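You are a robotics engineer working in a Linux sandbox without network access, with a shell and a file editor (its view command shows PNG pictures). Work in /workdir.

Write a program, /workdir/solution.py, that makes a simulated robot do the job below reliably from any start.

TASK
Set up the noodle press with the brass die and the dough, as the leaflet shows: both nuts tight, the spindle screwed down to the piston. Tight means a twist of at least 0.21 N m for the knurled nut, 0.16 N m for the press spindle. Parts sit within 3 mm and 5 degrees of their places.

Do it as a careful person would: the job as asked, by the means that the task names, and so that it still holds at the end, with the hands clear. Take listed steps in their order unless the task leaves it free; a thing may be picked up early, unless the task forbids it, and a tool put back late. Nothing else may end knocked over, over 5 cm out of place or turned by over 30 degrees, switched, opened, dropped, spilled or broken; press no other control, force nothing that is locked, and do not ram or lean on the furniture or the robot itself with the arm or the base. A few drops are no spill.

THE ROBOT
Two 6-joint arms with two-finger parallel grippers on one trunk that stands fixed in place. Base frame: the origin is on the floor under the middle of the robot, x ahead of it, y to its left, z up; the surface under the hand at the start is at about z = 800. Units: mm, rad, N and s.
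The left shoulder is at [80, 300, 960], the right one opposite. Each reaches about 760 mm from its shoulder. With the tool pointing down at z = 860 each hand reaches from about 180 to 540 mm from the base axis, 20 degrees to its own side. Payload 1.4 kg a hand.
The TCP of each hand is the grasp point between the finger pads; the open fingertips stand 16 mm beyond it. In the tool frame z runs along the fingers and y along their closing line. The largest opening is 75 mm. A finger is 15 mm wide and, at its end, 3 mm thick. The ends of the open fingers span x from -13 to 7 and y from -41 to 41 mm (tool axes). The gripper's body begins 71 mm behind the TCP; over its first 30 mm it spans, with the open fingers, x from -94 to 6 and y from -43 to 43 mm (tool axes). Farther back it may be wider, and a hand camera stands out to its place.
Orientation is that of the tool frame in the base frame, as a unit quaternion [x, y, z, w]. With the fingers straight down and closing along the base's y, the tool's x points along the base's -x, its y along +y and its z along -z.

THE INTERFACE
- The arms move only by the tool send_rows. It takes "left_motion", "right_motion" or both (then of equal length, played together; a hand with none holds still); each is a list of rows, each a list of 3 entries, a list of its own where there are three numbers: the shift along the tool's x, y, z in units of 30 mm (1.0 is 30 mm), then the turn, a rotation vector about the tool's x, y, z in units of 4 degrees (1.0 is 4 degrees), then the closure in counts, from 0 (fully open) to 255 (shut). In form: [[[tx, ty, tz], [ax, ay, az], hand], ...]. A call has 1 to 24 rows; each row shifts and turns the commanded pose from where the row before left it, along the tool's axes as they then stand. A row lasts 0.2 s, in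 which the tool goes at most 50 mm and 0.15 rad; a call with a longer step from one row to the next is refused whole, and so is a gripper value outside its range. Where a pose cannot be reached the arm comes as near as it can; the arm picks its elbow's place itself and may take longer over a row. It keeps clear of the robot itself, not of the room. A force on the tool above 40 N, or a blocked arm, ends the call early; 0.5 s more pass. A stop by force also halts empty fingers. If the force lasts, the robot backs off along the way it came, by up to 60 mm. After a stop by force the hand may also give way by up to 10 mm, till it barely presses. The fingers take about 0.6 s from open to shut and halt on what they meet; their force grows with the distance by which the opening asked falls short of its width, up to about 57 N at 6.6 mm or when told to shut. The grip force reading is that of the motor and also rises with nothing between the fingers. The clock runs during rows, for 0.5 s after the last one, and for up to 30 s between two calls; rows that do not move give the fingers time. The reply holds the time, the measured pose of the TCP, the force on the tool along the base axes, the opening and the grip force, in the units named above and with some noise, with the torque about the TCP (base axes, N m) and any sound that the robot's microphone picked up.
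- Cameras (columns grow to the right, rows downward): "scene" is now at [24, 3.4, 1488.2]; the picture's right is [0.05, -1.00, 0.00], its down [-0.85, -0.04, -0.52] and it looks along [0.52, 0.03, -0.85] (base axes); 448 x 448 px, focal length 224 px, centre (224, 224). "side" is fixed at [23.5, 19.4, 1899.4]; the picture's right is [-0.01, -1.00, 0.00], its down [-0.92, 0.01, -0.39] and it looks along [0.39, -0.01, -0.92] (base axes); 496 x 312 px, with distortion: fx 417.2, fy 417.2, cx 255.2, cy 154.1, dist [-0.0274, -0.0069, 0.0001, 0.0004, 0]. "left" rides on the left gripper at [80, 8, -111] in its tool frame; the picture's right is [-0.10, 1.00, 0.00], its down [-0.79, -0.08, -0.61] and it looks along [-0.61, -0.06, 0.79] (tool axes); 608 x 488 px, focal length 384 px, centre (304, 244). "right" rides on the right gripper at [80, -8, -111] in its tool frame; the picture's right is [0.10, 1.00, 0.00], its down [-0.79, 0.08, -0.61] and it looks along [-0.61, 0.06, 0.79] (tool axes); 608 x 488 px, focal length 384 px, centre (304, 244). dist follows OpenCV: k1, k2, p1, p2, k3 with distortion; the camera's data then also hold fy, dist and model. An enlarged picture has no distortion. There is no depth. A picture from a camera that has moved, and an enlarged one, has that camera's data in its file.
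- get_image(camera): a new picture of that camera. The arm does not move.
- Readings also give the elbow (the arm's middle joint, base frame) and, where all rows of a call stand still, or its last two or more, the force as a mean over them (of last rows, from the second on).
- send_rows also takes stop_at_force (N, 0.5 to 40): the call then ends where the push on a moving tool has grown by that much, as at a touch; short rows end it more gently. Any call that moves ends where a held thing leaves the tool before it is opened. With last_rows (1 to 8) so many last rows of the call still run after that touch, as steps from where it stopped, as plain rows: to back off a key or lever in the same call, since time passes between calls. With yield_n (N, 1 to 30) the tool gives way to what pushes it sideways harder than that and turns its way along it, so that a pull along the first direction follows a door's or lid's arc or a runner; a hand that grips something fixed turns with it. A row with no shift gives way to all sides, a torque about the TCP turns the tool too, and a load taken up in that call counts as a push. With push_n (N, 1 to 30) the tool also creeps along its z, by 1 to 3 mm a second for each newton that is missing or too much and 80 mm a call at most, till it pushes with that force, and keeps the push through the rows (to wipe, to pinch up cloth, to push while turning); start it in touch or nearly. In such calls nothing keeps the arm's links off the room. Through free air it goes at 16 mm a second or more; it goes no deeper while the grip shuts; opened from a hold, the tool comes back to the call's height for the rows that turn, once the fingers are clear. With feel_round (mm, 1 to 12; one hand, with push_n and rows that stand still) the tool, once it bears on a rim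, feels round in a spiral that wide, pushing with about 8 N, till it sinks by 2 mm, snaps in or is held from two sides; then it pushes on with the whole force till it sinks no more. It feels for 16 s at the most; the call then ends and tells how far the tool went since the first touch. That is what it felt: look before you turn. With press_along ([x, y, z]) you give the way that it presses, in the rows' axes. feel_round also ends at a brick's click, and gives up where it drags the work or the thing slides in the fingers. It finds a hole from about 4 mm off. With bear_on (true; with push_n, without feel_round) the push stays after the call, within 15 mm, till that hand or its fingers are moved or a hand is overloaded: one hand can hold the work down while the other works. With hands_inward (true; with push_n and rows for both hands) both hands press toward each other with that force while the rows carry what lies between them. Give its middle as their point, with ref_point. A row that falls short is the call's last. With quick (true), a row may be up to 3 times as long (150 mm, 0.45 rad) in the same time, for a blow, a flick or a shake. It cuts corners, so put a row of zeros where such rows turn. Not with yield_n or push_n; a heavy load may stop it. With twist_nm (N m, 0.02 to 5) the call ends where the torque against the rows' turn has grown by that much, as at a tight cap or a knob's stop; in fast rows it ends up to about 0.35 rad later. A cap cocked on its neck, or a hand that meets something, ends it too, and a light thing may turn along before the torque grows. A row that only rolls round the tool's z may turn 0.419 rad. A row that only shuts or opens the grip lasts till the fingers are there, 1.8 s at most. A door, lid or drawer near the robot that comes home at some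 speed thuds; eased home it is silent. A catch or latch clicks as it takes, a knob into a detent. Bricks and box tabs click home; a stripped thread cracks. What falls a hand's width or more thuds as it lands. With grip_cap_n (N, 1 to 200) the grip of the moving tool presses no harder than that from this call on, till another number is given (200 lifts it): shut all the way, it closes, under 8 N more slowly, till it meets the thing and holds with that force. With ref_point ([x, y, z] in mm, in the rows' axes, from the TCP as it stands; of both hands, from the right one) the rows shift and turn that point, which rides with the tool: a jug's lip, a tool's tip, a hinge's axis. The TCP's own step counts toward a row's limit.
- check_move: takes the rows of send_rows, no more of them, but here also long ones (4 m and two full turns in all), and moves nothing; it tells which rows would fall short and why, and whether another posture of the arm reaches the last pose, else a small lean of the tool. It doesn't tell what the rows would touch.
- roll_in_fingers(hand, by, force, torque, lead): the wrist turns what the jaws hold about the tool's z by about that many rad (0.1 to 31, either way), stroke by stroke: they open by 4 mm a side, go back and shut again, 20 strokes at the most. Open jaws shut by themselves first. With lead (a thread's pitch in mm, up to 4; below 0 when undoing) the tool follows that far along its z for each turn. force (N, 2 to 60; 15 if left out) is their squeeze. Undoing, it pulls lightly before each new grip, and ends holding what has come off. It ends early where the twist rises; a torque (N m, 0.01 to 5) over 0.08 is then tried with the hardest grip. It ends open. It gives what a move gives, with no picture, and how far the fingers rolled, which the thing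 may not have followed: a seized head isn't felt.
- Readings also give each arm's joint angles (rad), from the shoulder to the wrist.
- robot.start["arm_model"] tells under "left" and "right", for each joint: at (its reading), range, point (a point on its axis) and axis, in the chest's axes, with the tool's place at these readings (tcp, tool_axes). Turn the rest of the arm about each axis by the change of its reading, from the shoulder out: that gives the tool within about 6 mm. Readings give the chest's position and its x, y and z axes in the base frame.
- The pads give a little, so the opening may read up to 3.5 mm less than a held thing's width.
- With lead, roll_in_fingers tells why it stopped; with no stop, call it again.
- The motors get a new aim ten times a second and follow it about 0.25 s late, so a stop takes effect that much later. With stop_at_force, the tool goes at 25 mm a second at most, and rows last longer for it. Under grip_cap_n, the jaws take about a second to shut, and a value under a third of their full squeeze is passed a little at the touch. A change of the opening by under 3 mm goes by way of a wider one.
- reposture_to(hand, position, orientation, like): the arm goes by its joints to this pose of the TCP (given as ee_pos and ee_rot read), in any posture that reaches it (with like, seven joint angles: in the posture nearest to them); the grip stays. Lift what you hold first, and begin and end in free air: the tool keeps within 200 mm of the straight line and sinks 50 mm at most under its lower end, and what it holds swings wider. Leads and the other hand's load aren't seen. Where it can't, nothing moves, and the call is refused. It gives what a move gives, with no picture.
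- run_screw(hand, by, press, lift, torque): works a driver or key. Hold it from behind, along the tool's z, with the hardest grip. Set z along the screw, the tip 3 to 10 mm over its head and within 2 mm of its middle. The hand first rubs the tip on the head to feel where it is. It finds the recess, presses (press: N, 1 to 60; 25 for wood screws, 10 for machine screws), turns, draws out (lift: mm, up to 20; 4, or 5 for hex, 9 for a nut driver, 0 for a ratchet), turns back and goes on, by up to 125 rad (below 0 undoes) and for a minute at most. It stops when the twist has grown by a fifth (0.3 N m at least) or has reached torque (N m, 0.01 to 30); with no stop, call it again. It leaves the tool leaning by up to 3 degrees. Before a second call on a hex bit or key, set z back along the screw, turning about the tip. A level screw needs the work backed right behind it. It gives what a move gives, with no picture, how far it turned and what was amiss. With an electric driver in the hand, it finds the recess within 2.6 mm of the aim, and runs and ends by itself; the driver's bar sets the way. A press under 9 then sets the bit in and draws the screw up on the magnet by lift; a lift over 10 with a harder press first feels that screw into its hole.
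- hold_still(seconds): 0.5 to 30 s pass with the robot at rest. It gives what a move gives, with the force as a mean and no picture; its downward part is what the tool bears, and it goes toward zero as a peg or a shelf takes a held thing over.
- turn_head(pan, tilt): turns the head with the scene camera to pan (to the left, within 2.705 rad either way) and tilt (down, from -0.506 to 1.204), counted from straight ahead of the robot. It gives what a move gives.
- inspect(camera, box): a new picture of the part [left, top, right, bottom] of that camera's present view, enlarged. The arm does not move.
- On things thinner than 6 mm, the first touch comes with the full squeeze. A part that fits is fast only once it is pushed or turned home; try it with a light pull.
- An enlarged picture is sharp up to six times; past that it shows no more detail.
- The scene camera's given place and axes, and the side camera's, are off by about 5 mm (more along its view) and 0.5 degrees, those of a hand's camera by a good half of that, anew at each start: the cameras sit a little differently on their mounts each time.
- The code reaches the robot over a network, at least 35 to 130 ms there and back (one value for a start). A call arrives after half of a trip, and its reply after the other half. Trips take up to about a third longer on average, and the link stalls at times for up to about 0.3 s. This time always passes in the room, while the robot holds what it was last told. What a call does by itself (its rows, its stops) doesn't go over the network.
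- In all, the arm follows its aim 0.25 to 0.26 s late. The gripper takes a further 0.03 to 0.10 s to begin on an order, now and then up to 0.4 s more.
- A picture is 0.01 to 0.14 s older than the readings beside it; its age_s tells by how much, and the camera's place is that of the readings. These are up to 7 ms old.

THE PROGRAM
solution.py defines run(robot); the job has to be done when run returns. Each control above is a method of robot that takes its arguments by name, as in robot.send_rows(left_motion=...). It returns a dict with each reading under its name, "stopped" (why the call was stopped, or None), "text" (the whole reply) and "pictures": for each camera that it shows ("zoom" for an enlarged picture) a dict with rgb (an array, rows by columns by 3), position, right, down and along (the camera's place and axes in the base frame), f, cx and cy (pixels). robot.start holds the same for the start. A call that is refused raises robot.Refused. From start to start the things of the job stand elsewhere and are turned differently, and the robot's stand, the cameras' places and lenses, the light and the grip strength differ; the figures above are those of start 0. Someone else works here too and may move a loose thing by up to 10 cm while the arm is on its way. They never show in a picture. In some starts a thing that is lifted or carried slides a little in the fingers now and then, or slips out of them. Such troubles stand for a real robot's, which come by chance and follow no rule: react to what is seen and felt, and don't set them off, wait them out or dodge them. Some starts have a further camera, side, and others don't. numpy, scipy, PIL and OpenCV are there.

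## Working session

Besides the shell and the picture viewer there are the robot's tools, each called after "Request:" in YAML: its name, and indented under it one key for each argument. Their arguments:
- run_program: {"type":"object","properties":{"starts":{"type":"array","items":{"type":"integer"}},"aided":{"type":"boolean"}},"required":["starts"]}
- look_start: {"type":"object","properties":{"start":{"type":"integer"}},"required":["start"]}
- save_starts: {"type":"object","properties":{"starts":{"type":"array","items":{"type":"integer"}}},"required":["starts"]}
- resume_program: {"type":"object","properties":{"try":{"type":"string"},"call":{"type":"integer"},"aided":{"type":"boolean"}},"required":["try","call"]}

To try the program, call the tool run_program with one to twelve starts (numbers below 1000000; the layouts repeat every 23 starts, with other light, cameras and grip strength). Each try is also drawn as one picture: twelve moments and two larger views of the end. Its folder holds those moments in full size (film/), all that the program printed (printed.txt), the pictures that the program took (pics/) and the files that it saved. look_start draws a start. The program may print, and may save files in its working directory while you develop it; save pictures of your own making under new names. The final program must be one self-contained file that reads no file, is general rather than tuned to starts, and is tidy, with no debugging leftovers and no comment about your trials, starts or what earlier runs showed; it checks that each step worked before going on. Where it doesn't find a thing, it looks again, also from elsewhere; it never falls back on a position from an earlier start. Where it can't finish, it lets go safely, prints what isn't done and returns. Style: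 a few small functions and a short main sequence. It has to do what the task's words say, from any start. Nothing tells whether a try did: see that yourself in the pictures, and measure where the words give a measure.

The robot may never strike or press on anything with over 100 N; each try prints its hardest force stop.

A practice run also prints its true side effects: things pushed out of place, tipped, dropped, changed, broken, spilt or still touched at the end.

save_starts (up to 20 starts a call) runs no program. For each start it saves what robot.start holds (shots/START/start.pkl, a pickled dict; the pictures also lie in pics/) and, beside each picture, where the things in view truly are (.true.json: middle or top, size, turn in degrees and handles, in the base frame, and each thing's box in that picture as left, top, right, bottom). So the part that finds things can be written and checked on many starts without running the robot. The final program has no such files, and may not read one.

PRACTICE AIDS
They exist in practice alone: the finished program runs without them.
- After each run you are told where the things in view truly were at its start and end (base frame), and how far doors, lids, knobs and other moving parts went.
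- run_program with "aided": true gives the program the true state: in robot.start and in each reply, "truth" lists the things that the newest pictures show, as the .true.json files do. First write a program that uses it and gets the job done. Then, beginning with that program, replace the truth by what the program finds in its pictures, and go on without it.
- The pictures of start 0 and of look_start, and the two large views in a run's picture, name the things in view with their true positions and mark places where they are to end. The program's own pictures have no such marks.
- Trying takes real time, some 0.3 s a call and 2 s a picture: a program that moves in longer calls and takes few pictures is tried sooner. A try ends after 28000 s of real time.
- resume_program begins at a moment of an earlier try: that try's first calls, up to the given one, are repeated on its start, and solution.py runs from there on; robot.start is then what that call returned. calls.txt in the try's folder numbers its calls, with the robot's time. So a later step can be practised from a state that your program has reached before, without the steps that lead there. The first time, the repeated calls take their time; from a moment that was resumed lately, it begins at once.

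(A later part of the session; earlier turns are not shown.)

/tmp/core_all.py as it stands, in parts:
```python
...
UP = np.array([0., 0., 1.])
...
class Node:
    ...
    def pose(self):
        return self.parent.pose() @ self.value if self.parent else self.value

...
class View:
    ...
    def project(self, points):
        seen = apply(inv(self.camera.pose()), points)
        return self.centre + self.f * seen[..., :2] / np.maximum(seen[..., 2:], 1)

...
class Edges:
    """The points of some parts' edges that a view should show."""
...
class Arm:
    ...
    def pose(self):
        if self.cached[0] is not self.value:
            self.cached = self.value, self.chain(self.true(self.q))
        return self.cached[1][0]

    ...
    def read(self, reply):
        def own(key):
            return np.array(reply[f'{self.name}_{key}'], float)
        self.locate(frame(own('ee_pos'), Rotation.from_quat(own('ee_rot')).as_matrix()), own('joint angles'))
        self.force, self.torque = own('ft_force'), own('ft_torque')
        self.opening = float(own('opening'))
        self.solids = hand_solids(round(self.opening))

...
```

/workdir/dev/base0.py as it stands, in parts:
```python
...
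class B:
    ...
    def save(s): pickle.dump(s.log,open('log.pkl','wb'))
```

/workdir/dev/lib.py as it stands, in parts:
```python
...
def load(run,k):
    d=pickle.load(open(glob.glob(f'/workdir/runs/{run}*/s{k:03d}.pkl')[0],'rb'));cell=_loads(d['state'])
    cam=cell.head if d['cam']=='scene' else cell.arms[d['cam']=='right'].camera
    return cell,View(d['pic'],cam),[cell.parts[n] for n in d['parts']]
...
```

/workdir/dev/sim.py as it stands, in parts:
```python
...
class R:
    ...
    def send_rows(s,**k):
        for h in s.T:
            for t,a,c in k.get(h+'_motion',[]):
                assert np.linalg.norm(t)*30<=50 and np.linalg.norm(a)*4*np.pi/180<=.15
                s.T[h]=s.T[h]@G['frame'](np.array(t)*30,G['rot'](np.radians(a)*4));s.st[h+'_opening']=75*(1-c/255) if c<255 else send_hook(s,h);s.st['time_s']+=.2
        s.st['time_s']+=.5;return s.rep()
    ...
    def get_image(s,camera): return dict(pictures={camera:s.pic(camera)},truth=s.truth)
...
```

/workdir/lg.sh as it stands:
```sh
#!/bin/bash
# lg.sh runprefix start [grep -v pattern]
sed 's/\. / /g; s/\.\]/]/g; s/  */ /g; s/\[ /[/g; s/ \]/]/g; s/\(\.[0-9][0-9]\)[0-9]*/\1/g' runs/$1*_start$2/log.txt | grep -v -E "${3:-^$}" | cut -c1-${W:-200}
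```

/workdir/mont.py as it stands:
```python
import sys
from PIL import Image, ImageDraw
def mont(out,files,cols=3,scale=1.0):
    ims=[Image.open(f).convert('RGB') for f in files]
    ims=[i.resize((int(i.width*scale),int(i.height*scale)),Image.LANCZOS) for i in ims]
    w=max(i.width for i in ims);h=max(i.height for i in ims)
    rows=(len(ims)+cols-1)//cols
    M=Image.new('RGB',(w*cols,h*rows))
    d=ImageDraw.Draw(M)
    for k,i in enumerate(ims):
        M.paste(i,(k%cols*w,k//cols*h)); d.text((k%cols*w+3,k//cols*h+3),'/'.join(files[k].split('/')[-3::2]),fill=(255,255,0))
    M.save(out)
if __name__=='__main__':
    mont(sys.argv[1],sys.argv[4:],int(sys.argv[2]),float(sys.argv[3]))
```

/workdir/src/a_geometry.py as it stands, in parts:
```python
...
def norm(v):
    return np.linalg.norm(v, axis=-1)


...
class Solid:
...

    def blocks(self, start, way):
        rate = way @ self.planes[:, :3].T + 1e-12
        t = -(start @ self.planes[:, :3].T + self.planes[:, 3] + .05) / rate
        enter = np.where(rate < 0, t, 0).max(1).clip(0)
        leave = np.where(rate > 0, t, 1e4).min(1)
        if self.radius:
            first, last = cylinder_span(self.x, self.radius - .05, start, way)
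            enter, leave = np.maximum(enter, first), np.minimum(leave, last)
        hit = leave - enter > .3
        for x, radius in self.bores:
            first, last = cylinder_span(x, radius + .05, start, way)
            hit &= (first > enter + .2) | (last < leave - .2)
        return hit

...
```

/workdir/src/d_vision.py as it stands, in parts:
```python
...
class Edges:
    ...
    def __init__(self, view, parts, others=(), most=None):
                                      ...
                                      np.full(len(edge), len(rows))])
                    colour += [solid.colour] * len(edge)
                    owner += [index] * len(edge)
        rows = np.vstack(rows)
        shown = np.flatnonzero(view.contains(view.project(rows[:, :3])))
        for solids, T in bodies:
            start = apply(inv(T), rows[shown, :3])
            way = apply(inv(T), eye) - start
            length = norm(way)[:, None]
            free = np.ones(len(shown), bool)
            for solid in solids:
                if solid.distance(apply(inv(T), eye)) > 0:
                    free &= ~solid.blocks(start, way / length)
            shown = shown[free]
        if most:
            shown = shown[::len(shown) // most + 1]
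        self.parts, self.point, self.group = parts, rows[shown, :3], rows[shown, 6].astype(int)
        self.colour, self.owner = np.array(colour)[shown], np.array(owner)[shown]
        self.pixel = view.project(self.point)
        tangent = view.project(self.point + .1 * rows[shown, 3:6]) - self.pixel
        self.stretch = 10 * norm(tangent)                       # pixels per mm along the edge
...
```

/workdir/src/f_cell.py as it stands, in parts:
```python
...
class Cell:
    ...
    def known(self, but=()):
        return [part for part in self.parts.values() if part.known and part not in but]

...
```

Request:
run_program:
  starts: [12,1,3,6]
  aided: true

```text
start 12: the program ran to its end; ended at 1132 s after 582 calls; force stops 0; side effects: none; picture: runs/019_start12/film.png
truly, at the start (base frame, mm): press stand middle [504.0, 50.0, 895.0], turned 64.0 degrees; round noodle die middle [321.0, 1.0, 810.0], turned -88.0 degrees; press barrel middle [545.0, 223.0, 842.0], turned 82.0 degrees; rice dough roll middle [314.0, 113.0, 824.0], turned -147.0 degrees; press piston middle [372.0, 355.0, 817.0], turned 76.0 degrees; press yoke middle [361.0, -162.0, 809.0], turned 149.0 degrees; knurled nut middle [443.0, -336.0, 808.0], turned -72.0 degrees; knurled nut middle [286.0, -277.0, 808.0], turned -124.0 degrees; press spindle middle [597.0, -203.0, 854.0], turned -83.0 degrees; dough board middle [460.0, 310.0, 804.0], turned -86.0 degrees; flat noodle die middle [350.0, 205.0, 810.0], turned -90.0 degrees; spindle block middle [597.0, -203.0, 822.0], turned -98.0 degrees; steel bowl middle [590.0, -545.0, 830.0], turned 90.0 degrees; leaflet middle [742.0, 158.0, 933.0], turned -86.0 degrees; tea towel middle [700.0, 568.0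, 803.0]; round chopping block middle [470.0, -710.0, 825.0], turned 90.0 degrees
truly, at the end (base frame, mm): press stand middle [504.0, 50.0, 895.0], turned 64.0 degrees; round noodle die middle [504.0, 50.0, 889.0], turned -115.0 degrees; press barrel middle [504.0, 50.0, 931.0], turned 134.0 degrees; rice dough roll middle [502.0, 49.0, 913.0], turned -98.0 degrees; press piston middle [503.0, 50.0, 954.0], turned -65.0 degrees; press yoke middle [504.0, 49.0, 984.0], turned -116.0 degrees; knurled nut middle [475.0, -11.0, 991.0], turned 16.0 degrees; knurled nut middle [534.0, 111.0, 991.0], turned -77.0 degrees; press spindle middle [597.0, -203.0, 854.0], turned -83.0 degrees; flat noodle die middle [350.0, 205.0, 810.0], turned -90.0 degrees; dough board middle [460.0, 310.0, 804.0], turned -86.0 degrees; spindle block middle [597.0, -203.0, 822.0], turned -98.0 degrees; steel bowl middle [590.0, -545.0, 830.0], turned 90.0 degrees
EXC

start 1: the program ran to its end; ended at 81 s after 43 calls; force stops 0; side effects: np die is still touched; picture: runs/019_start1/film.png
truly, at the start (base frame, mm): press stand middle [441.0, 107.0, 895.0], turned 178.0 degrees; round noodle die middle [268.0, 357.0, 810.0], turned 58.0 degrees; press barrel middle [277.0, 126.0, 842.0], turned -105.0 degrees; rice dough roll middle [216.0, 202.0, 824.0], turned 166.0 degrees; press piston middle [501.0, -14.0, 817.0], turned 120.0 degrees; press yoke middle [306.0, -69.0, 809.0], turned -99.0 degrees; knurled nut middle [467.0, -279.0, 808.0], turned -129.0 degrees; knurled nut middle [331.0, -203.0, 808.0], turned -170.0 degrees; press spindle middle [467.0, -129.0, 854.0], turned -74.0 degrees; dough board middle [410.0, 310.0, 804.0], turned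 -86.0 degrees; flat noodle die middle [300.0, 205.0, 810.0], turned -90.0 degrees; spindle block middle [467.0, -129.0, 822.0], turned -89.0 degrees; leaflet middle [662.0, 205.0, 933.0], turned -87.0 degrees; steel bowl middle [540.0, -545.0, 830.0], turned 90.0 degrees; tea towel middle [650.0, 568.0, 803.0]; round chopping block middle [420.0, -710.0, 825.0], turned 90.0 degrees
truly, at the end (base frame, mm): press stand middle [441.0, 107.0, 895.0], turned 178.0 degrees; round noodle die middle [251.0, 329.0, 1072.0], turned 133.0 degrees; press barrel middle [277.0, 126.0, 842.0], turned -105.0 degrees; rice dough roll middle [216.0, 202.0, 824.0], turned 166.0 degrees; press piston middle [501.0, -14.0, 817.0], turned 120.0 degrees; press yoke middle [306.0, -69.0, 809.0], turned -99.0 degrees; knurled nut middle [467.0, -279.0, 808.0], turned -129.0 degrees; knurled nut middle [331.0, -203.0, 808.0], turned -170.0 degrees; press spindle middle [467.0, -129.0, 854.0], turned -74.0 degrees; flat noodle die middle [300.0, 205.0, 810.0], turned -90.0 degrees; dough board middle [410.0, 310.0, 804.0], turned -86.0 degrees; spindle block middle [467.0, -129.0, 822.0], turned -89.0 degrees; steel bowl middle [540.0, -545.0, 830.0], turned 90.0 degrees
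EXC

start 3: the program ran to its end; ended at 802 s after 411 calls; force stops 0; side effects: none; picture: runs/019_start3/film.png
truly, at the start (base frame, mm): press stand middle [412.0, -61.0, 895.0], turned -85.0 degrees; round noodle die middle [285.0, 38.0, 810.0], turned -71.0 degrees; press barrel middle [544.0, 72.0, 842.0], turned -7.0 degrees; rice dough roll middle [255.0, 353.0, 824.0], turned 157.0 degrees; press piston middle [459.0, 123.0, 817.0], turned -76.0 degrees; press yoke middle [331.0, -407.0, 809.0], turned -99.0 degrees; knurled nut middle [235.0, -103.0, 808.0], turned 135.0 degrees; knurled nut middle [548.0, -59.0, 808.0], turned 63.0 degrees; press spindle middle [480.0, -289.0, 854.0], turned -57.0 degrees; dough board middle [410.0, 260.0, 804.0], turned -86.0 degrees; spindle block middle [480.0, -289.0, 822.0], turned -72.0 degrees; flat noodle die middle [300.0, 155.0, 810.0], turned -90.0 degrees; steel bowl middle [540.0, -595.0, 830.0], turned 90.0 degrees; tea towel middle [650.0, 518.0, 803.0]; leaflet middle [716.0, 103.0, 933.0], turned -82.0 degrees
truly, at the end (base frame, mm): press stand middle [412.0, -61.0, 895.0], turned -85.0 degrees; round noodle die middle [412.0, -61.0, 889.0], turned -66.0 degrees; press barrel middle [412.0, -62.0, 931.0], turned -65.0 degrees; rice dough roll middle [411.0, -61.0, 913.0], turned -173.0 degrees; press piston middle [412.0, -61.0, 954.0], turned -56.0 degrees; press yoke middle [412.0, -61.0, 984.0], turned -85.0 degrees; knurled nut middle [417.0, -129.0, 991.0], turned 12.0 degrees; knurled nut middle [548.0, -59.0, 808.0], turned 63.0 degrees; press spindle middle [480.0, -289.0, 854.0], turned -57.0 degrees; dough board middle [410.0, 260.0, 804.0], turned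 -86.0 degrees; flat noodle die middle [300.0, 155.0, 810.0], turned -90.0 degrees; spindle block middle [480.0, -289.0, 822.0], turned -72.0 degrees; steel bowl middle [540.0, -595.0, 830.0], turned 90.0 degrees
truly, parts that move: shiny gas stove cartridge lid turns from 0 (shut) to 105 (open) degrees: -0 at the start, -0 to -0 on the way, -0 at the end
EXC

start 6: the program ran to its end; ended at 797 s after 428 calls; force stops 0; side effects: none; picture: runs/019_start6/film.png
truly, at the start (base frame, mm): press stand middle [441.0, -59.0, 895.0], turned -78.0 degrees; round noodle die middle [526.0, 123.0, 810.0], turned 171.0 degrees; press barrel middle [422.0, 98.0, 842.0], turned 66.0 degrees; rice dough roll middle [267.0, -40.0, 824.0], turned -89.0 degrees; press piston middle [493.0, 213.0, 817.0], turned -173.0 degrees; press yoke middle [328.0, -378.0, 809.0], turned 118.0 degrees; knurled nut middle [368.0, -198.0, 808.0], turned -15.0 degrees; knurled nut middle [533.0, -206.0, 808.0], turned -62.0 degrees; press spindle middle [566.0, -290.0, 854.0], turned -82.0 degrees; dough board middle [410.0, 210.0, 804.0], turned -86.0 degrees; spindle block middle [566.0, -290.0, 822.0], turned -97.0 degrees; flat noodle die middle [300.0, 105.0, 810.0], turned -90.0 degrees; tea towel middle [650.0, 468.0, 803.0]; steel bowl middle [540.0, -645.0, 830.0], turned 90.0 degrees; leaflet middle [699.0, 43.0, 933.0], turned -96.0 degrees
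truly, at the end (base frame, mm): press stand middle [441.0, -59.0, 895.0], turned -78.0 degrees; round noodle die middle [441.0, -59.0, 889.0], turned 172.0 degrees; press barrel middle [441.0, -60.0, 931.0], turned 120.0 degrees; rice dough roll middle [440.0, -59.0, 913.0], turned -17.0 degrees; press piston middle [441.0, -60.0, 954.0], turned -136.0 degrees; press yoke middle [441.0, -59.0, 984.0], turned 102.0 degrees; knurled nut middle [427.0, 7.0, 991.0], turned -48.0 degrees; knurled nut middle [455.0, -125.0, 997.0], turned -145.0 degrees; press spindle middle [566.0, -290.0, 854.0], turned -82.0 degrees; dough board middle [410.0, 210.0, 804.0], turned -86.0 degrees; spindle block middle [566.0, -290.0, 822.0], turned -97.0 degrees; flat noodle die middle [300.0, 105.0, 810.0], turned -90.0 degrees; leaflet middle [699.0, 43.0, 933.0], turned -96.0 degrees
truly, parts that move: shiny gas stove cartridge lid turns from 0 (shut) to 105 (open) degrees: -0 at the start, -0 to -0 on the way, -0 at the end
EXC
```

```bash
cd /workdir; W=190 ./lg.sh 019 12 | sed -n '/PLAN nut/,/PLAN second/p' | grep -v -E "fit |grip|line_up|lower|CHECK" | cut -c1-170 | awk 'NR<16 || NR>36' | head -70; for s in 12 1 3 6; do echo == $s; W=150 ./lg.sh 019 $s '^ *(File|~|\^|try)' | tail -11 | grep -v -E '\^\^|~~'; done
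```

```text
 367 #222 PLAN nut 0.81 right 41.00
 424 #251 PROBE dip 187.9 [0.01 0.58 188.42] tilt 0.7 [-3.5 -1.6 1.6]
 424 #252 TRUTH ('d nut', [475.0, -11.0], 84.0, 0, 989.0) ('d nut', [286.0, -277.0], -124.0, 0, 800.0)
 432 #253 swing -100 did -100 F [-3.7 -3.6 -0.5] M 0.04 [-0.1 0.15 0.08] 
 432 #255 PROBE first 188.9 [0.42 0.31 188.38] tilt 0.9 [-3.7 -3.6 -0.5]
 432 #256 TRUTH ('d nut', [475.0, -11.0], -15.0, 0, 989.0) ('d nut', [286.0, -277.0], -124.0, 0, 800.0)
 436 #259 PROBE pull 190.4 [0.28 0.37 188.47] tilt 0.9 [3 2.4 -2.1]
 436 #260 TRUTH ('d nut', [475.0, -11.0], -16.0, 0, 989.0) ('d nut', [286.0, -277.0], -124.0, 0, 800.0)
 436 #260 resync F [3 2.4 -2.1] M [-0.02 -0.05 0.03] 
 443 #265 STROKES right [60 90 -30]
 470 #274 swing -120 did -119 F [-1.8 -4.2 0.1] M -0.01 [-0.19 0.13 0.07] 
 475 #278 STROKE 0 level 187.64 head -134 miss [-0.45 1.56 -0.23]
 475 #279 TRUTH ('stand', [504.0, 50.0], 64.0, 0, 800.0) ('d nut', [475.0, -11.0], -136.0, 0, 988.0) ('d nut', [286.0, -277.0], -124.0, 0, 800.0)
 485 #281 swing -120 did -120 F [-0.8 -3.5 0.4] M -0.08 [-0.36 0.14 0.08] 
 490 #285 STROKE 1 level 187.23 head 106 miss [-0.61 1.96 0.07]
 643 #347 STROKE 11 level 183.10 head -10 miss [0.91 0.58 0.75]
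 643 #348 TRUTH ('stand', [504.0, 50.0], 64.0, 0, 800.0) ('d nut', [475.0, -11.0], 6.0, 0, 984.0) ('d nut', [286.0, -277.0], -124.0, 0, 800.0)
 657 #351 swing -120 did -119 F [-0.9 -3 -1.4] M -0.03 [-0.21 0.19 0.09] 
 663 #355 STROKE 12 level 182.76 head -130 miss [-0.3 -0.64 -0.43]
 663 #356 TRUTH ('stand', [504.0, 50.0], 64.0, 0, 800.0) ('d nut', [475.0, -11.0], -111.0, 0, 983.0) ('d nut', [286.0, -277.0], -124.0, 0, 800.0)
 678 #359 swing -120 did -119 F [-2.4 -3.5 -0.2] M -0.06 [-0.12 0.19 0.08] 
 683 #363 STROKE 13 level 182.22 head 111 miss [-0.45 0.11 -0.69]
 683 #364 TRUTH ('stand', [504.0, 50.0], 64.0, 0, 800.0) ('d nut', [475.0, -11.0], 131.0, 0, 983.0) ('d nut', [286.0, -277.0], -124.0, 0, 800.0)
 698 #367 STOP send_rows stopped in row 14 (right hand): the torque grew by the amount asked; the commanded pose is now the measured one
 698 #367 resync F [-0.1 1.3 2.6] M [0.2 -0.15 0.11] ["right joints allow a turn about the tool's z of: [1.04, -2.96]", 'stopped in row 14 (right hand): the torque grew b
 699 #368 swing -120 did -109 F [-2.9 -3.5 -1.2] M -0.03 [0.24 -0.23 0.12] stopped in row 14 (right hand): the torque grew by the amount asked; the commanded pose is now 
 704 #372 STROKE 14 level 181.90 head 2 miss [0.54 3.18 1.07]
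 704 #373 TRUTH ('stand', [504.0, 50.0], 64.0, 0, 800.0) ('d nut', [475.0, -11.0], 20.0, 0, 983.0) ('d nut', [286.0, -277.0], -124.0, 0, 800.0)
 710 #375 STOP send_rows stopped in row 3 (right hand): the torque grew by the amount asked; the commanded pose is now the measured one
 710 #375 resync F [-2.8 2.5 -2] M [0.11 0.11 -0.15] ["right joints allow a turn about the tool's z of: [2.96, -1.22]", 'stopped in row 3 (right hand): the torque grew by
 710 #376 swing -120 did -2 F [-0.9 0.5 -1.8] M 0.01 [0.1 0.24 0.06] stopped in row 3 (right hand): the torque grew by the amount asked; the commanded pose is now the mea
 712 #380 STROKE 15 level 181.88 head -0 miss [-0.14 1.78 -0.48]
 712 #381 TRUTH ('stand', [504.0, 50.0], 64.0, 0, 800.0) ('d nut', [475.0, -11.0], 18.0, 0, 983.0) ('d nut', [286.0, -277.0], -124.0, 0, 800.0)
 718 #383 STOP send_rows stopped in row 3 (right hand): the torque grew by the amount asked; the commanded pose is now the measured one
 718 #383 resync F [-2.4 1 0.9] M [0.03 0.09 -0.28] ["right joints allow a turn about the tool's z of: [2.96, -1.22]", 'stopped in row 3 (right hand): the torque grew by 
 719 #384 swing -120 did -2 F [-1.2 0.5 -0.4] M -0.1 [0.15 0.25 0.04] stopped in row 3 (right hand): the torque grew by the amount asked; the commanded pose is now the me
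 721 #388 STROKE 16 level 181.90 head -3 miss [-0.35 2.35 0.23]
 721 #389 TRUTH ('stand', [504.0, 50.0], 64.0, 0, 800.0) ('d nut', [475.0, -11.0], 16.0, 0, 983.0) ('d nut', [286.0, -277.0], -124.0, 0, 800.0)
 726 #390 PLAN second nut 0.81 left 41.00
== 12
 1120 #576 FAILED the spindle is not where it was
 1124 #578 REFIND spindle [597 -203 812] [597.0, -203.0, 854.0] 0
 1124 #578 PLAN spindle 0.71 right 68.00
 1129 #580 fit 200 r f383 spindle q 0.00 z -1.0 [0 0 0]
 1129 #580 FAILED the spindle is not where it was
 1132 #582 REFIND spindle [597 -203 812] [597.0, -203.0, 854.0] 0
 1132 #582 Traceback (most recent call last):
 thread(cell,'nut',x);thread(cell,'second nut',-x);_ST['keep']=1;thread(cell,'spindle',0)
 arm,part,spot=fetch(cell,name,x);start_thread(cell,arm,part,spot);checkpoint(cell,'on_'+name);tighten(cell,part,spot);checkpoint(cell,name)
TypeError: cannot unpack non-iterable NoneType object

== 1
 47 #31 PLAN die 0.71 left 27.99
 56 #34 fit 6 l f383 die q 0.03 z 1.4 [0 0 0]
 56 #34 FAILED the die is not where it was
 64 #37 PLAN die 0.71 left 27.99
 73 #40 fit 7 l f383 die q 0.02 z 1.8 [0 0 0]
 73 #40 FAILED the die is not where it was
 81 #43 Traceback (most recent call last):
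 for n in ('die','barrel','dough','piston','yoke'): install(cell,n)
 arm,part,spot=fetch(cell,name);stand=cell.parts['stand']
TypeError: cannot unpack non-iterable NoneType object

== 3
 790 #405 grip 59.5 -> 59.8 0.0 F [-4.5 -1.2 -0.3]
 793 #407 fit 148 r f383 second nut q 0.33 z 3.3 [0.9 2.5 1.6]
 796 #408 line_up 1 4.1 -> 1.4
 796 #409 fit 149 r f383 second nut q 0.23 z 3.7 [0 0 0]
 796 #409 FAILED the second nut is not where it was
 802 #411 REFIND second nut [544.56 -62.22 800.15] [548.0, -59.0, 808.0] 0
 802 #411 Traceback (most recent call last):
 thread(cell,'nut',x);thread(cell,'second nut',-x);_ST['keep']=1;thread(cell,'spindle',0)
 arm,part,spot=fetch(cell,name,x);start_thread(cell,arm,part,spot);checkpoint(cell,'on_'+name);tighten(cell,part,spot);checkpoint(cell,name)
TypeError: cannot unpack non-iterable NoneType object

== 6
 792 #425 fit 159 r f383 second nut+ q 0.33 z 1.9 [-0.4 -0.4 -1.1] [-0.4 -0.3 -1]
 797 #427 line_up 2 2.4 -> 1.6
 797 #428 fit 160 r f383 second nut+ q 0.27 z 4.1 [0 0 0] [0 0 0]
 797 #428 Traceback (most recent call last):
 thread(cell,'nut',x);thread(cell,'second nut',-x);_ST['keep']=1;thread(cell,'spindle',0)
 arm,part,spot=fetch(cell,name,x);start_thread(cell,arm,part,spot);checkpoint(cell,'on_'+name);tighten(cell,part,spot);checkpoint(cell,name)
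 approach(cell, arm, part, inv(part.pose()) @ tool(azimuth()), [part, *cell.press()])
 home_in(cell, arm, lambda: part.pose() @ hold, [TIP], parts, 1.5)
 raise Failed(f'the {parts[0].name} is not where it was')
<run_path>.Failed: the second nut is not where it was
```

```bash
cd /workdir; W=150 ./lg.sh 019 1 | head -22; W=150 ./lg.sh 019 12 | sed -n '/PLAN spindle/,$p' | head -5; W=150 ./lg.sh 019 3 | sed -n '/PLAN second/,$p' | grep -E "fit|PLAN|FAIL"; cat runs/019_start{12,1,3,6}/log.txt | grep " fit " | awk '{n=$7; if($8=="nut"||$8=="nut+")n=$8; for(i=1;i<=NF;i++) if($i=="q") q=$(i+1); k=n" "($6=="f383"||substr($6,2)<420?"wide":"zoom"); c[k]++; s[k]+=q; if(!(k in m)||q<m[k]) m[k]=q} END{for(k in c) print k,c[k],s[k]/c[k],m[k]}' | sort; python3 mont.py v/a.png 3 0.8 runs/019_start1/f00{4,5}.jpg runs/019_start12/f199.jpg runs/019_start3/f14{6,9}.jpg runs/019_start6/f160.jpg
```

```text
 2 #2 resync F [0.2 -1.1 -0.6] M [-0.01 -0.03 0.05] 
 10 #5 resync F [-0.8 -1.1 -0.3] M [-0.01 0.01 0.03] 
 16 #16 fit 0 s f1060 stand q 0.64 z 2.2 [1.3 -11 11.1]
 16 #16 PLAN die 0.71 left 27.99
 21 #18 fit 1 r f383 stand q 0.66 z 1.3 [4.8 -1.8 -3.9]
 26 #20 fit 2 l f383 stand q 0.75 z 1.0 [1.4 7.7 2.9]
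 31 #22 fit 3 l f383 die q 0.70 z 1.1 [-2.8 -2.6 -1.5]
 33 #23 grip 75 -> 75.1 0.0 F [1.9 0.6 0.9]
 36 #25 fit 4 l f383 die q 0.68 z 1.7 [-0.3 0.6 1.1]
 38 #26 line_up 1 2.4 -> 1.2
 38 #27 fit 5 l f383 die q 0.45 z 1.8 [-0.2 -0.2 -0.3]
 41 #28 lower 1 [-3 0 2]
 44 #29 grip 0 -> 17.9 32.0 F [-0.5 -1.1 4.8]
 44 #29 FAILED the grip on the die missed
 47 #31 PLAN die 0.71 left 27.99
 56 #34 fit 6 l f383 die q 0.03 z 1.4 [0 0 0]
 56 #34 FAILED the die is not where it was
 64 #37 PLAN die 0.71 left 27.99
 73 #40 fit 7 l f383 die q 0.02 z 1.8 [0 0 0]
 73 #40 FAILED the die is not where it was
 81 #43 Traceback (most recent call last):
 File "solution.py", line 1322, in run
 1101 #568 PLAN spindle 0.71 right 68.00
 1107 #570 fit 197 l f383 stand+ q 0.61 z 1.9 [-0.4 -1.8 -1.1] [-0.5 -1.6 -0.8]
 1112 #572 fit 198 r f383 spindle q 0.00 z -1.0 [0 0 0]
 1112 #572 FAILED the spindle is not where it was
 1116 #574 REFIND spindle [597 -203 812.31] [597.0, -203.0, 854.0] 0
 749 #385 PLAN second nut 0.89 right 41.00
 754 #387 fit 142 r f383 second nut q 0.45 z 2.6 [2.5 -5.1 -8.5]
 758 #390 fit 143 r f383 second nut q 0.25 z 5.4 [0 0 0]
 758 #390 FAILED the second nut is not where it was
 764 #392 PLAN second nut 0.89 right 41.00
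 769 #394 fit 144 r f383 second nut q 0.47 z 2.4 [3.6 -3.7 -4.8]
 773 #397 fit 145 r f383 second nut q 0.30 z 3.3 [1.1 2.3 1.4]
 778 #400 fit 146 r f383 second nut q 0.17 z 3.5 [0 0 0]
 778 #400 FAILED the second nut is not where it was
 784 #402 PLAN second nut 0.89 right 41.00
 789 #404 fit 147 r f383 second nut q 0.44 z 2.3 [3.4 -3.3 -4.4]
 793 #407 fit 148 r f383 second nut q 0.33 z 3.3 [0.9 2.5 1.6]
 796 #409 fit 149 r f383 second nut q 0.23 z 3.7 [0 0 0]
 796 #409 FAILED the second nut is not where it was
barrel wide 10 0.696 0.46
barrel+ wide 44 0.573409 0.39
die wide 21 0.42 0.02
die+ wide 40 0.4925 0.35
dough wide 12 0.589167 0.39
dough+ wide 28 0.564643 0.33
nut wide 32 0.389375 0.16
nut+ wide 215 0.490093 0.25
piston wide 11 0.495455 0.38
piston+ wide 32 0.5475 0.34
spindle wide 3 0 0.00
stand wide 14 0.656429 0.47
stand+ wide 11 0.524545 0.37
yoke wide 9 0.526667 0.37
yoke+ wide 38 0.495526 0.33
```

View /workdir/v/a.png

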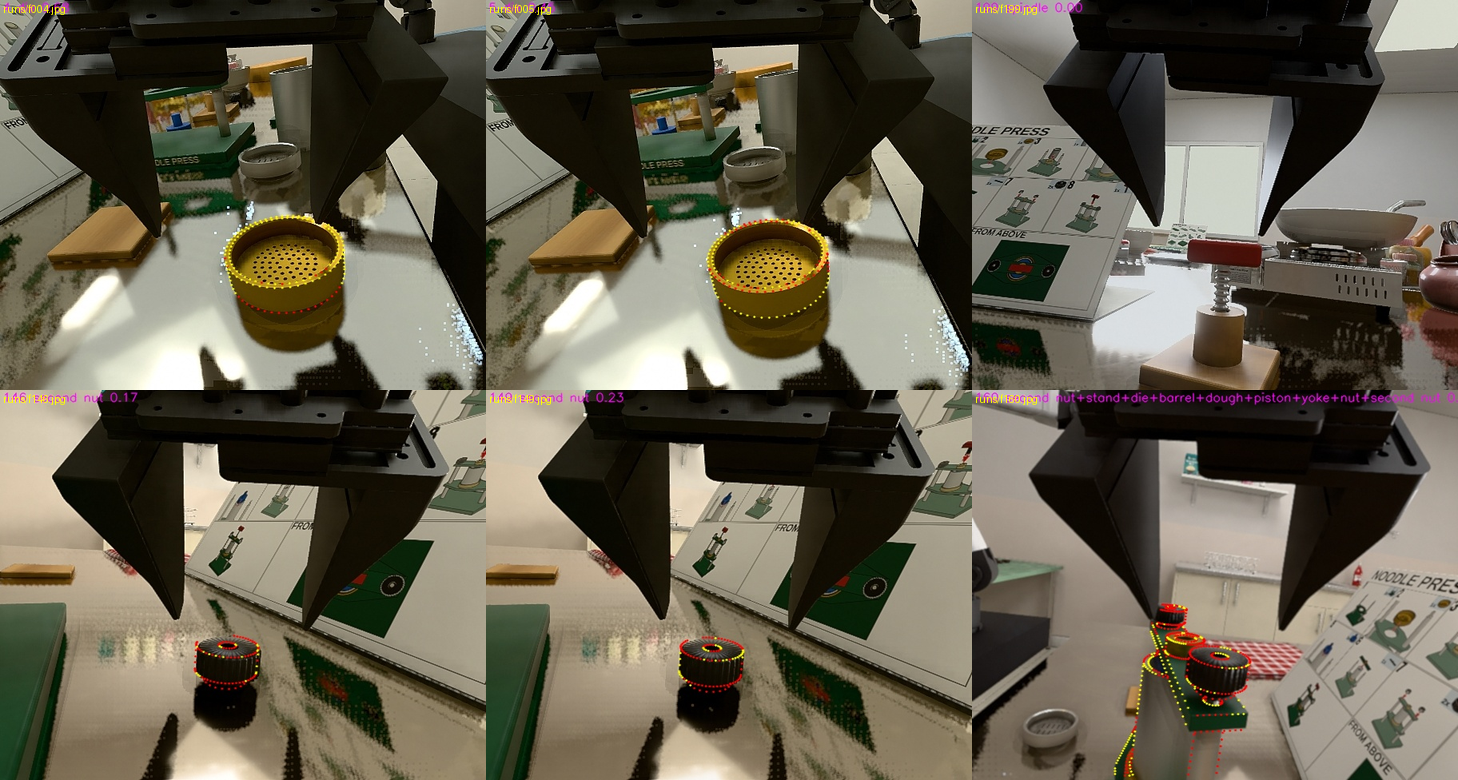

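```bash
cd /workdir; cat > dev/c9.py <<'E'
from lib import *
cell,v,ps=load('019_start12',199);sp=ps[0]
print(sp.pose()[:3,3],v.camera.pose()[:3,3],[len(Edges(v,ps,o).point) for o in ([],cell.arms[:1],cell.arms[1:],cell.known(but=ps))],v.project(sp.pose()[:3,3]+76*UP))
print([(p.name,len(Edges(v,ps,[p]).point)) for p in cell.known(but=ps)])
E
cd dev; python3 c9.py; cd ..; ls runs/019_start3/pics | tail -3; ls runs/019_start1/pics; grep -n "" runs/019_start1/calls.txt | sed -n 24,31p | cut -c1-150; python3 - <<'E'
from PIL import Image
import glob
f=sorted(glob.glob('/workdir/runs/019_start3/pics/*right.png'))
a=Image.open(f[-1]).rotate(180).crop((220,280,350,410)).resize((650,650),Image.BICUBIC)
b=Image.open('/workdir/runs/019_start1/f006.jpg')
M=Image.new('RGB',(1260,650));M.paste(a,(0,0));M.paste(b,(650,0));M.save('/workdir/v/a.png')
E
```

```text
[ 597. -203.  812.] [ 368.71 -243.42  898.43] [90, 90, 90, 0] [287.97 172.09]
[('stand', 90), ('die', 90), ('spare die', 90), ('barrel', 90), ('dough', 90), ('piston', 90), ('yoke', 90), ('nut', 90), ('block', 70), ('board', 90), ('trunk', 0), ('second nut', 90)]
452_right.png
454_scene.json
454_scene.png
000_left.json
000_left.png
000_right.json
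000_right.png
000_scene.json
000_scene.png
000_side.json
000_side.png
002_scene.json
002_scene.png
011_zoom.json
011_zoom.png
012_zoom.json
012_zoom.png
013_zoom.json
013_zoom.png
014_scene.json
014_scene.png
015_left.json
015_left.png
016_right.json
016_right.png
017_scene.json
017_scene.png
018_zoom.json
018_zoom.png
020_right.json
020_right.png
023_left.json
023_left.png
025_left.json
025_left.png
029_left.json
029_left.png
032_left.json
032_left.png
037_scene.json
037_scene.png
041_left.json
041_left.png
045_scene.json
045_scene.png
049_left.json
049_left.png
053_scene.json
053_scene.png
24:24 35.7 s send_rows
25:25 35.8 s get_image
26:26 38.2 s send_rows
27:27 38.3 s get_image
28:28 40.8 s send_rows
29:29 43.6 s send_rows
30:30 47.2 s send_rows
31:31 47.2 s get_image
```

View /workdir/v/a.png

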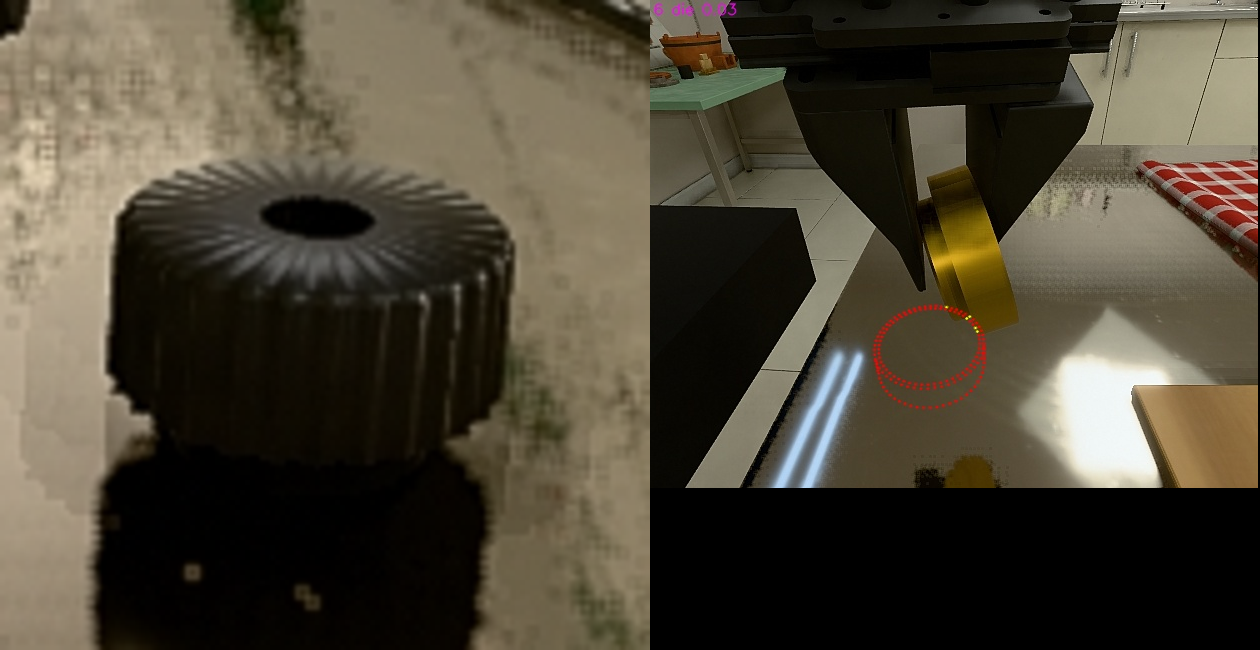

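```bash
cd /workdir; python3 - <<'E'
p='src/a_geometry.py';s=open(p).read()
s=s.replace("    def blocks(self, start, way):\n","    def blocks(self, start, way, length):\n")
s=s.replace("leave = np.where(rate > 0, t, 1e4).min(1)","leave = np.minimum(np.where(rate > 0, t, 1e4).min(1), length)")
open(p,'w').write(s)
p='src/d_vision.py';s=open(p).read()
s=s.replace("""            length = norm(way)[:, None]
""","""            length = norm(way)
""").replace("solid.blocks(start, way / length)","solid.blocks(start, way / length[:, None], length)")
open(p,'w').write(s)
E
cat > solution.py <<'E'
def run(robot):
    def show():
        r=robot.get_image(camera='left')
        print([(t['centre'],t['tilt']) for t in r.get('truth',[]) if 'round noodle' in t['name']])
    show()
    for c in (40,55,70,255):
        r=robot.send_rows(left_motion=[[[0,0,0],[0,0,0],c]],grip_cap_n=35)
        print(c,r['left_opening'],r['left_gripper_force'],r['left_ft_force'],r['left_ee_pos']);show()
E
```

```text
(no output)
```

Request:
resume_program:
  try: "019_start1"
  call: 28
  aided: true

```text
start 1: the program ran to its end; ended at 45 s after 9 calls; force stops 0; side effects: np die is still touched; picture: runs/020_start1/film.png
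truly, at the start (base frame, mm): press stand middle [441.0, 107.0, 895.0], turned 178.0 degrees; round noodle die middle [268.0, 357.0, 810.0], turned 58.0 degrees; press barrel middle [277.0, 126.0, 842.0], turned -105.0 degrees; rice dough roll middle [216.0, 202.0, 824.0], turned 166.0 degrees; press piston middle [501.0, -14.0, 817.0], turned 120.0 degrees; press yoke middle [306.0, -69.0, 809.0], turned -99.0 degrees; knurled nut middle [467.0, -279.0, 808.0], turned -129.0 degrees; knurled nut middle [331.0, -203.0, 808.0], turned -170.0 degrees; press spindle middle [467.0, -129.0, 854.0], turned -74.0 degrees; dough board middle [410.0, 310.0, 804.0], turned -86.0 degrees; flat noodle die middle [300.0, 205.0, 810.0], turned -90.0 degrees; spindle block middle [467.0, -129.0, 822.0], turned -89.0 degrees; leaflet middle [662.0, 205.0, 933.0], turned -87.0 degrees; steel bowl middle [540.0, -545.0, 830.0], turned 90.0 degrees; tea towel middle [650.0, 568.0, 803.0]; round chopping block middle [420.0, -710.0, 825.0], turned 90.0 degrees
truly, at the end (base frame, mm): press stand middle [441.0, 107.0, 895.0], turned 178.0 degrees; round noodle die middle [264.0, 355.0, 811.0], turned 58.0 degrees; press barrel middle [277.0, 126.0, 842.0], turned -105.0 degrees; rice dough roll middle [216.0, 202.0, 824.0], turned 166.0 degrees; press piston middle [501.0, -14.0, 817.0], turned 120.0 degrees; press yoke middle [306.0, -69.0, 809.0], turned -99.0 degrees; knurled nut middle [467.0, -279.0, 808.0], turned -129.0 degrees; knurled nut middle [331.0, -203.0, 808.0], turned -170.0 degrees; press spindle middle [467.0, -129.0, 854.0], turned -74.0 degrees; dough board middle [410.0, 310.0, 804.0], turned -86.0 degrees; flat noodle die middle [300.0, 205.0, 810.0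], turned -90.0 degrees; spindle block middle [467.0, -129.0, 822.0], turned -89.0 degrees; leaflet middle [662.0, 205.0, 933.0], turned -87.0 degrees; steel bowl middle [540.0, -545.0, 830.0], turned 90.0 degrees; tea towel middle [650.0, 568.0, 803.0]
[([266.0, 356.0, 810.0], 0)]
40 63.2 0.1 [-0.3, -0.2, 1.4] [262.6, 357.9, 824.7]
[([265.0, 356.0, 810.0], 0)]
55 59.6 6.0 [-0.9, -1.6, 1.3] [262.6, 358.0, 824.6]
[([264.0, 355.0, 811.0], 0)]
70 58.8 32.4 [-1.6, -0.6, 1.3] [262.8, 357.7, 824.6]
[([264.0, 355.0, 811.0], 0)]
255 58.8 32.6 [-1.1, -1.8, 0.5] [262.8, 357.7, 824.6]
[([264.0, 355.0, 811.0], 0)]
```

```bash
cd /workdir; python3 - <<'E'
from PIL import Image
import glob
f=sorted(glob.glob('/workdir/runs/020_start1/pics/*left.png'))[-5:]
M=Image.new('RGB',(1200,600))
for i,k in enumerate((0,4)): M.paste(Image.open(f[k]).rotate(180).crop((150,150,450,450)).resize((600,600),Image.BICUBIC),(600*i,0))
M.save('/workdir/v/a.png')
E
sed -n 25,31p runs/019_start1/joints.txt | cut -c1-200; grep -n "^2[6-9] " runs/019_start1/joints.txt
```

```text
10:26 1 -0.4567 -0.1269 2.4726 0.7459 1.1029 -1.7476 -0.4613 -0.1235 2.4733 0.7261 1.0872 -1.7508 0.2 -0.6 -0.4 -0.05 -0.04 0.0
11:28 1 -0.4608 0.0248 2.4711 0.7287 1.0863 -1.7497 -0.4657 0.0069 2.4748 0.7379 1.0865 -1.7511 -0.4 -1.3 3.0 0.01 0.11 -0.01
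12:29 1 -0.4608 0.0248 2.4711 0.7287 1.0863 -1.7497 -0.4653 0.0148 2.4673 0.7785 1.0717 -1.7468 -0.5 -1.1 4.8 -0.01 0.11 0.03
```

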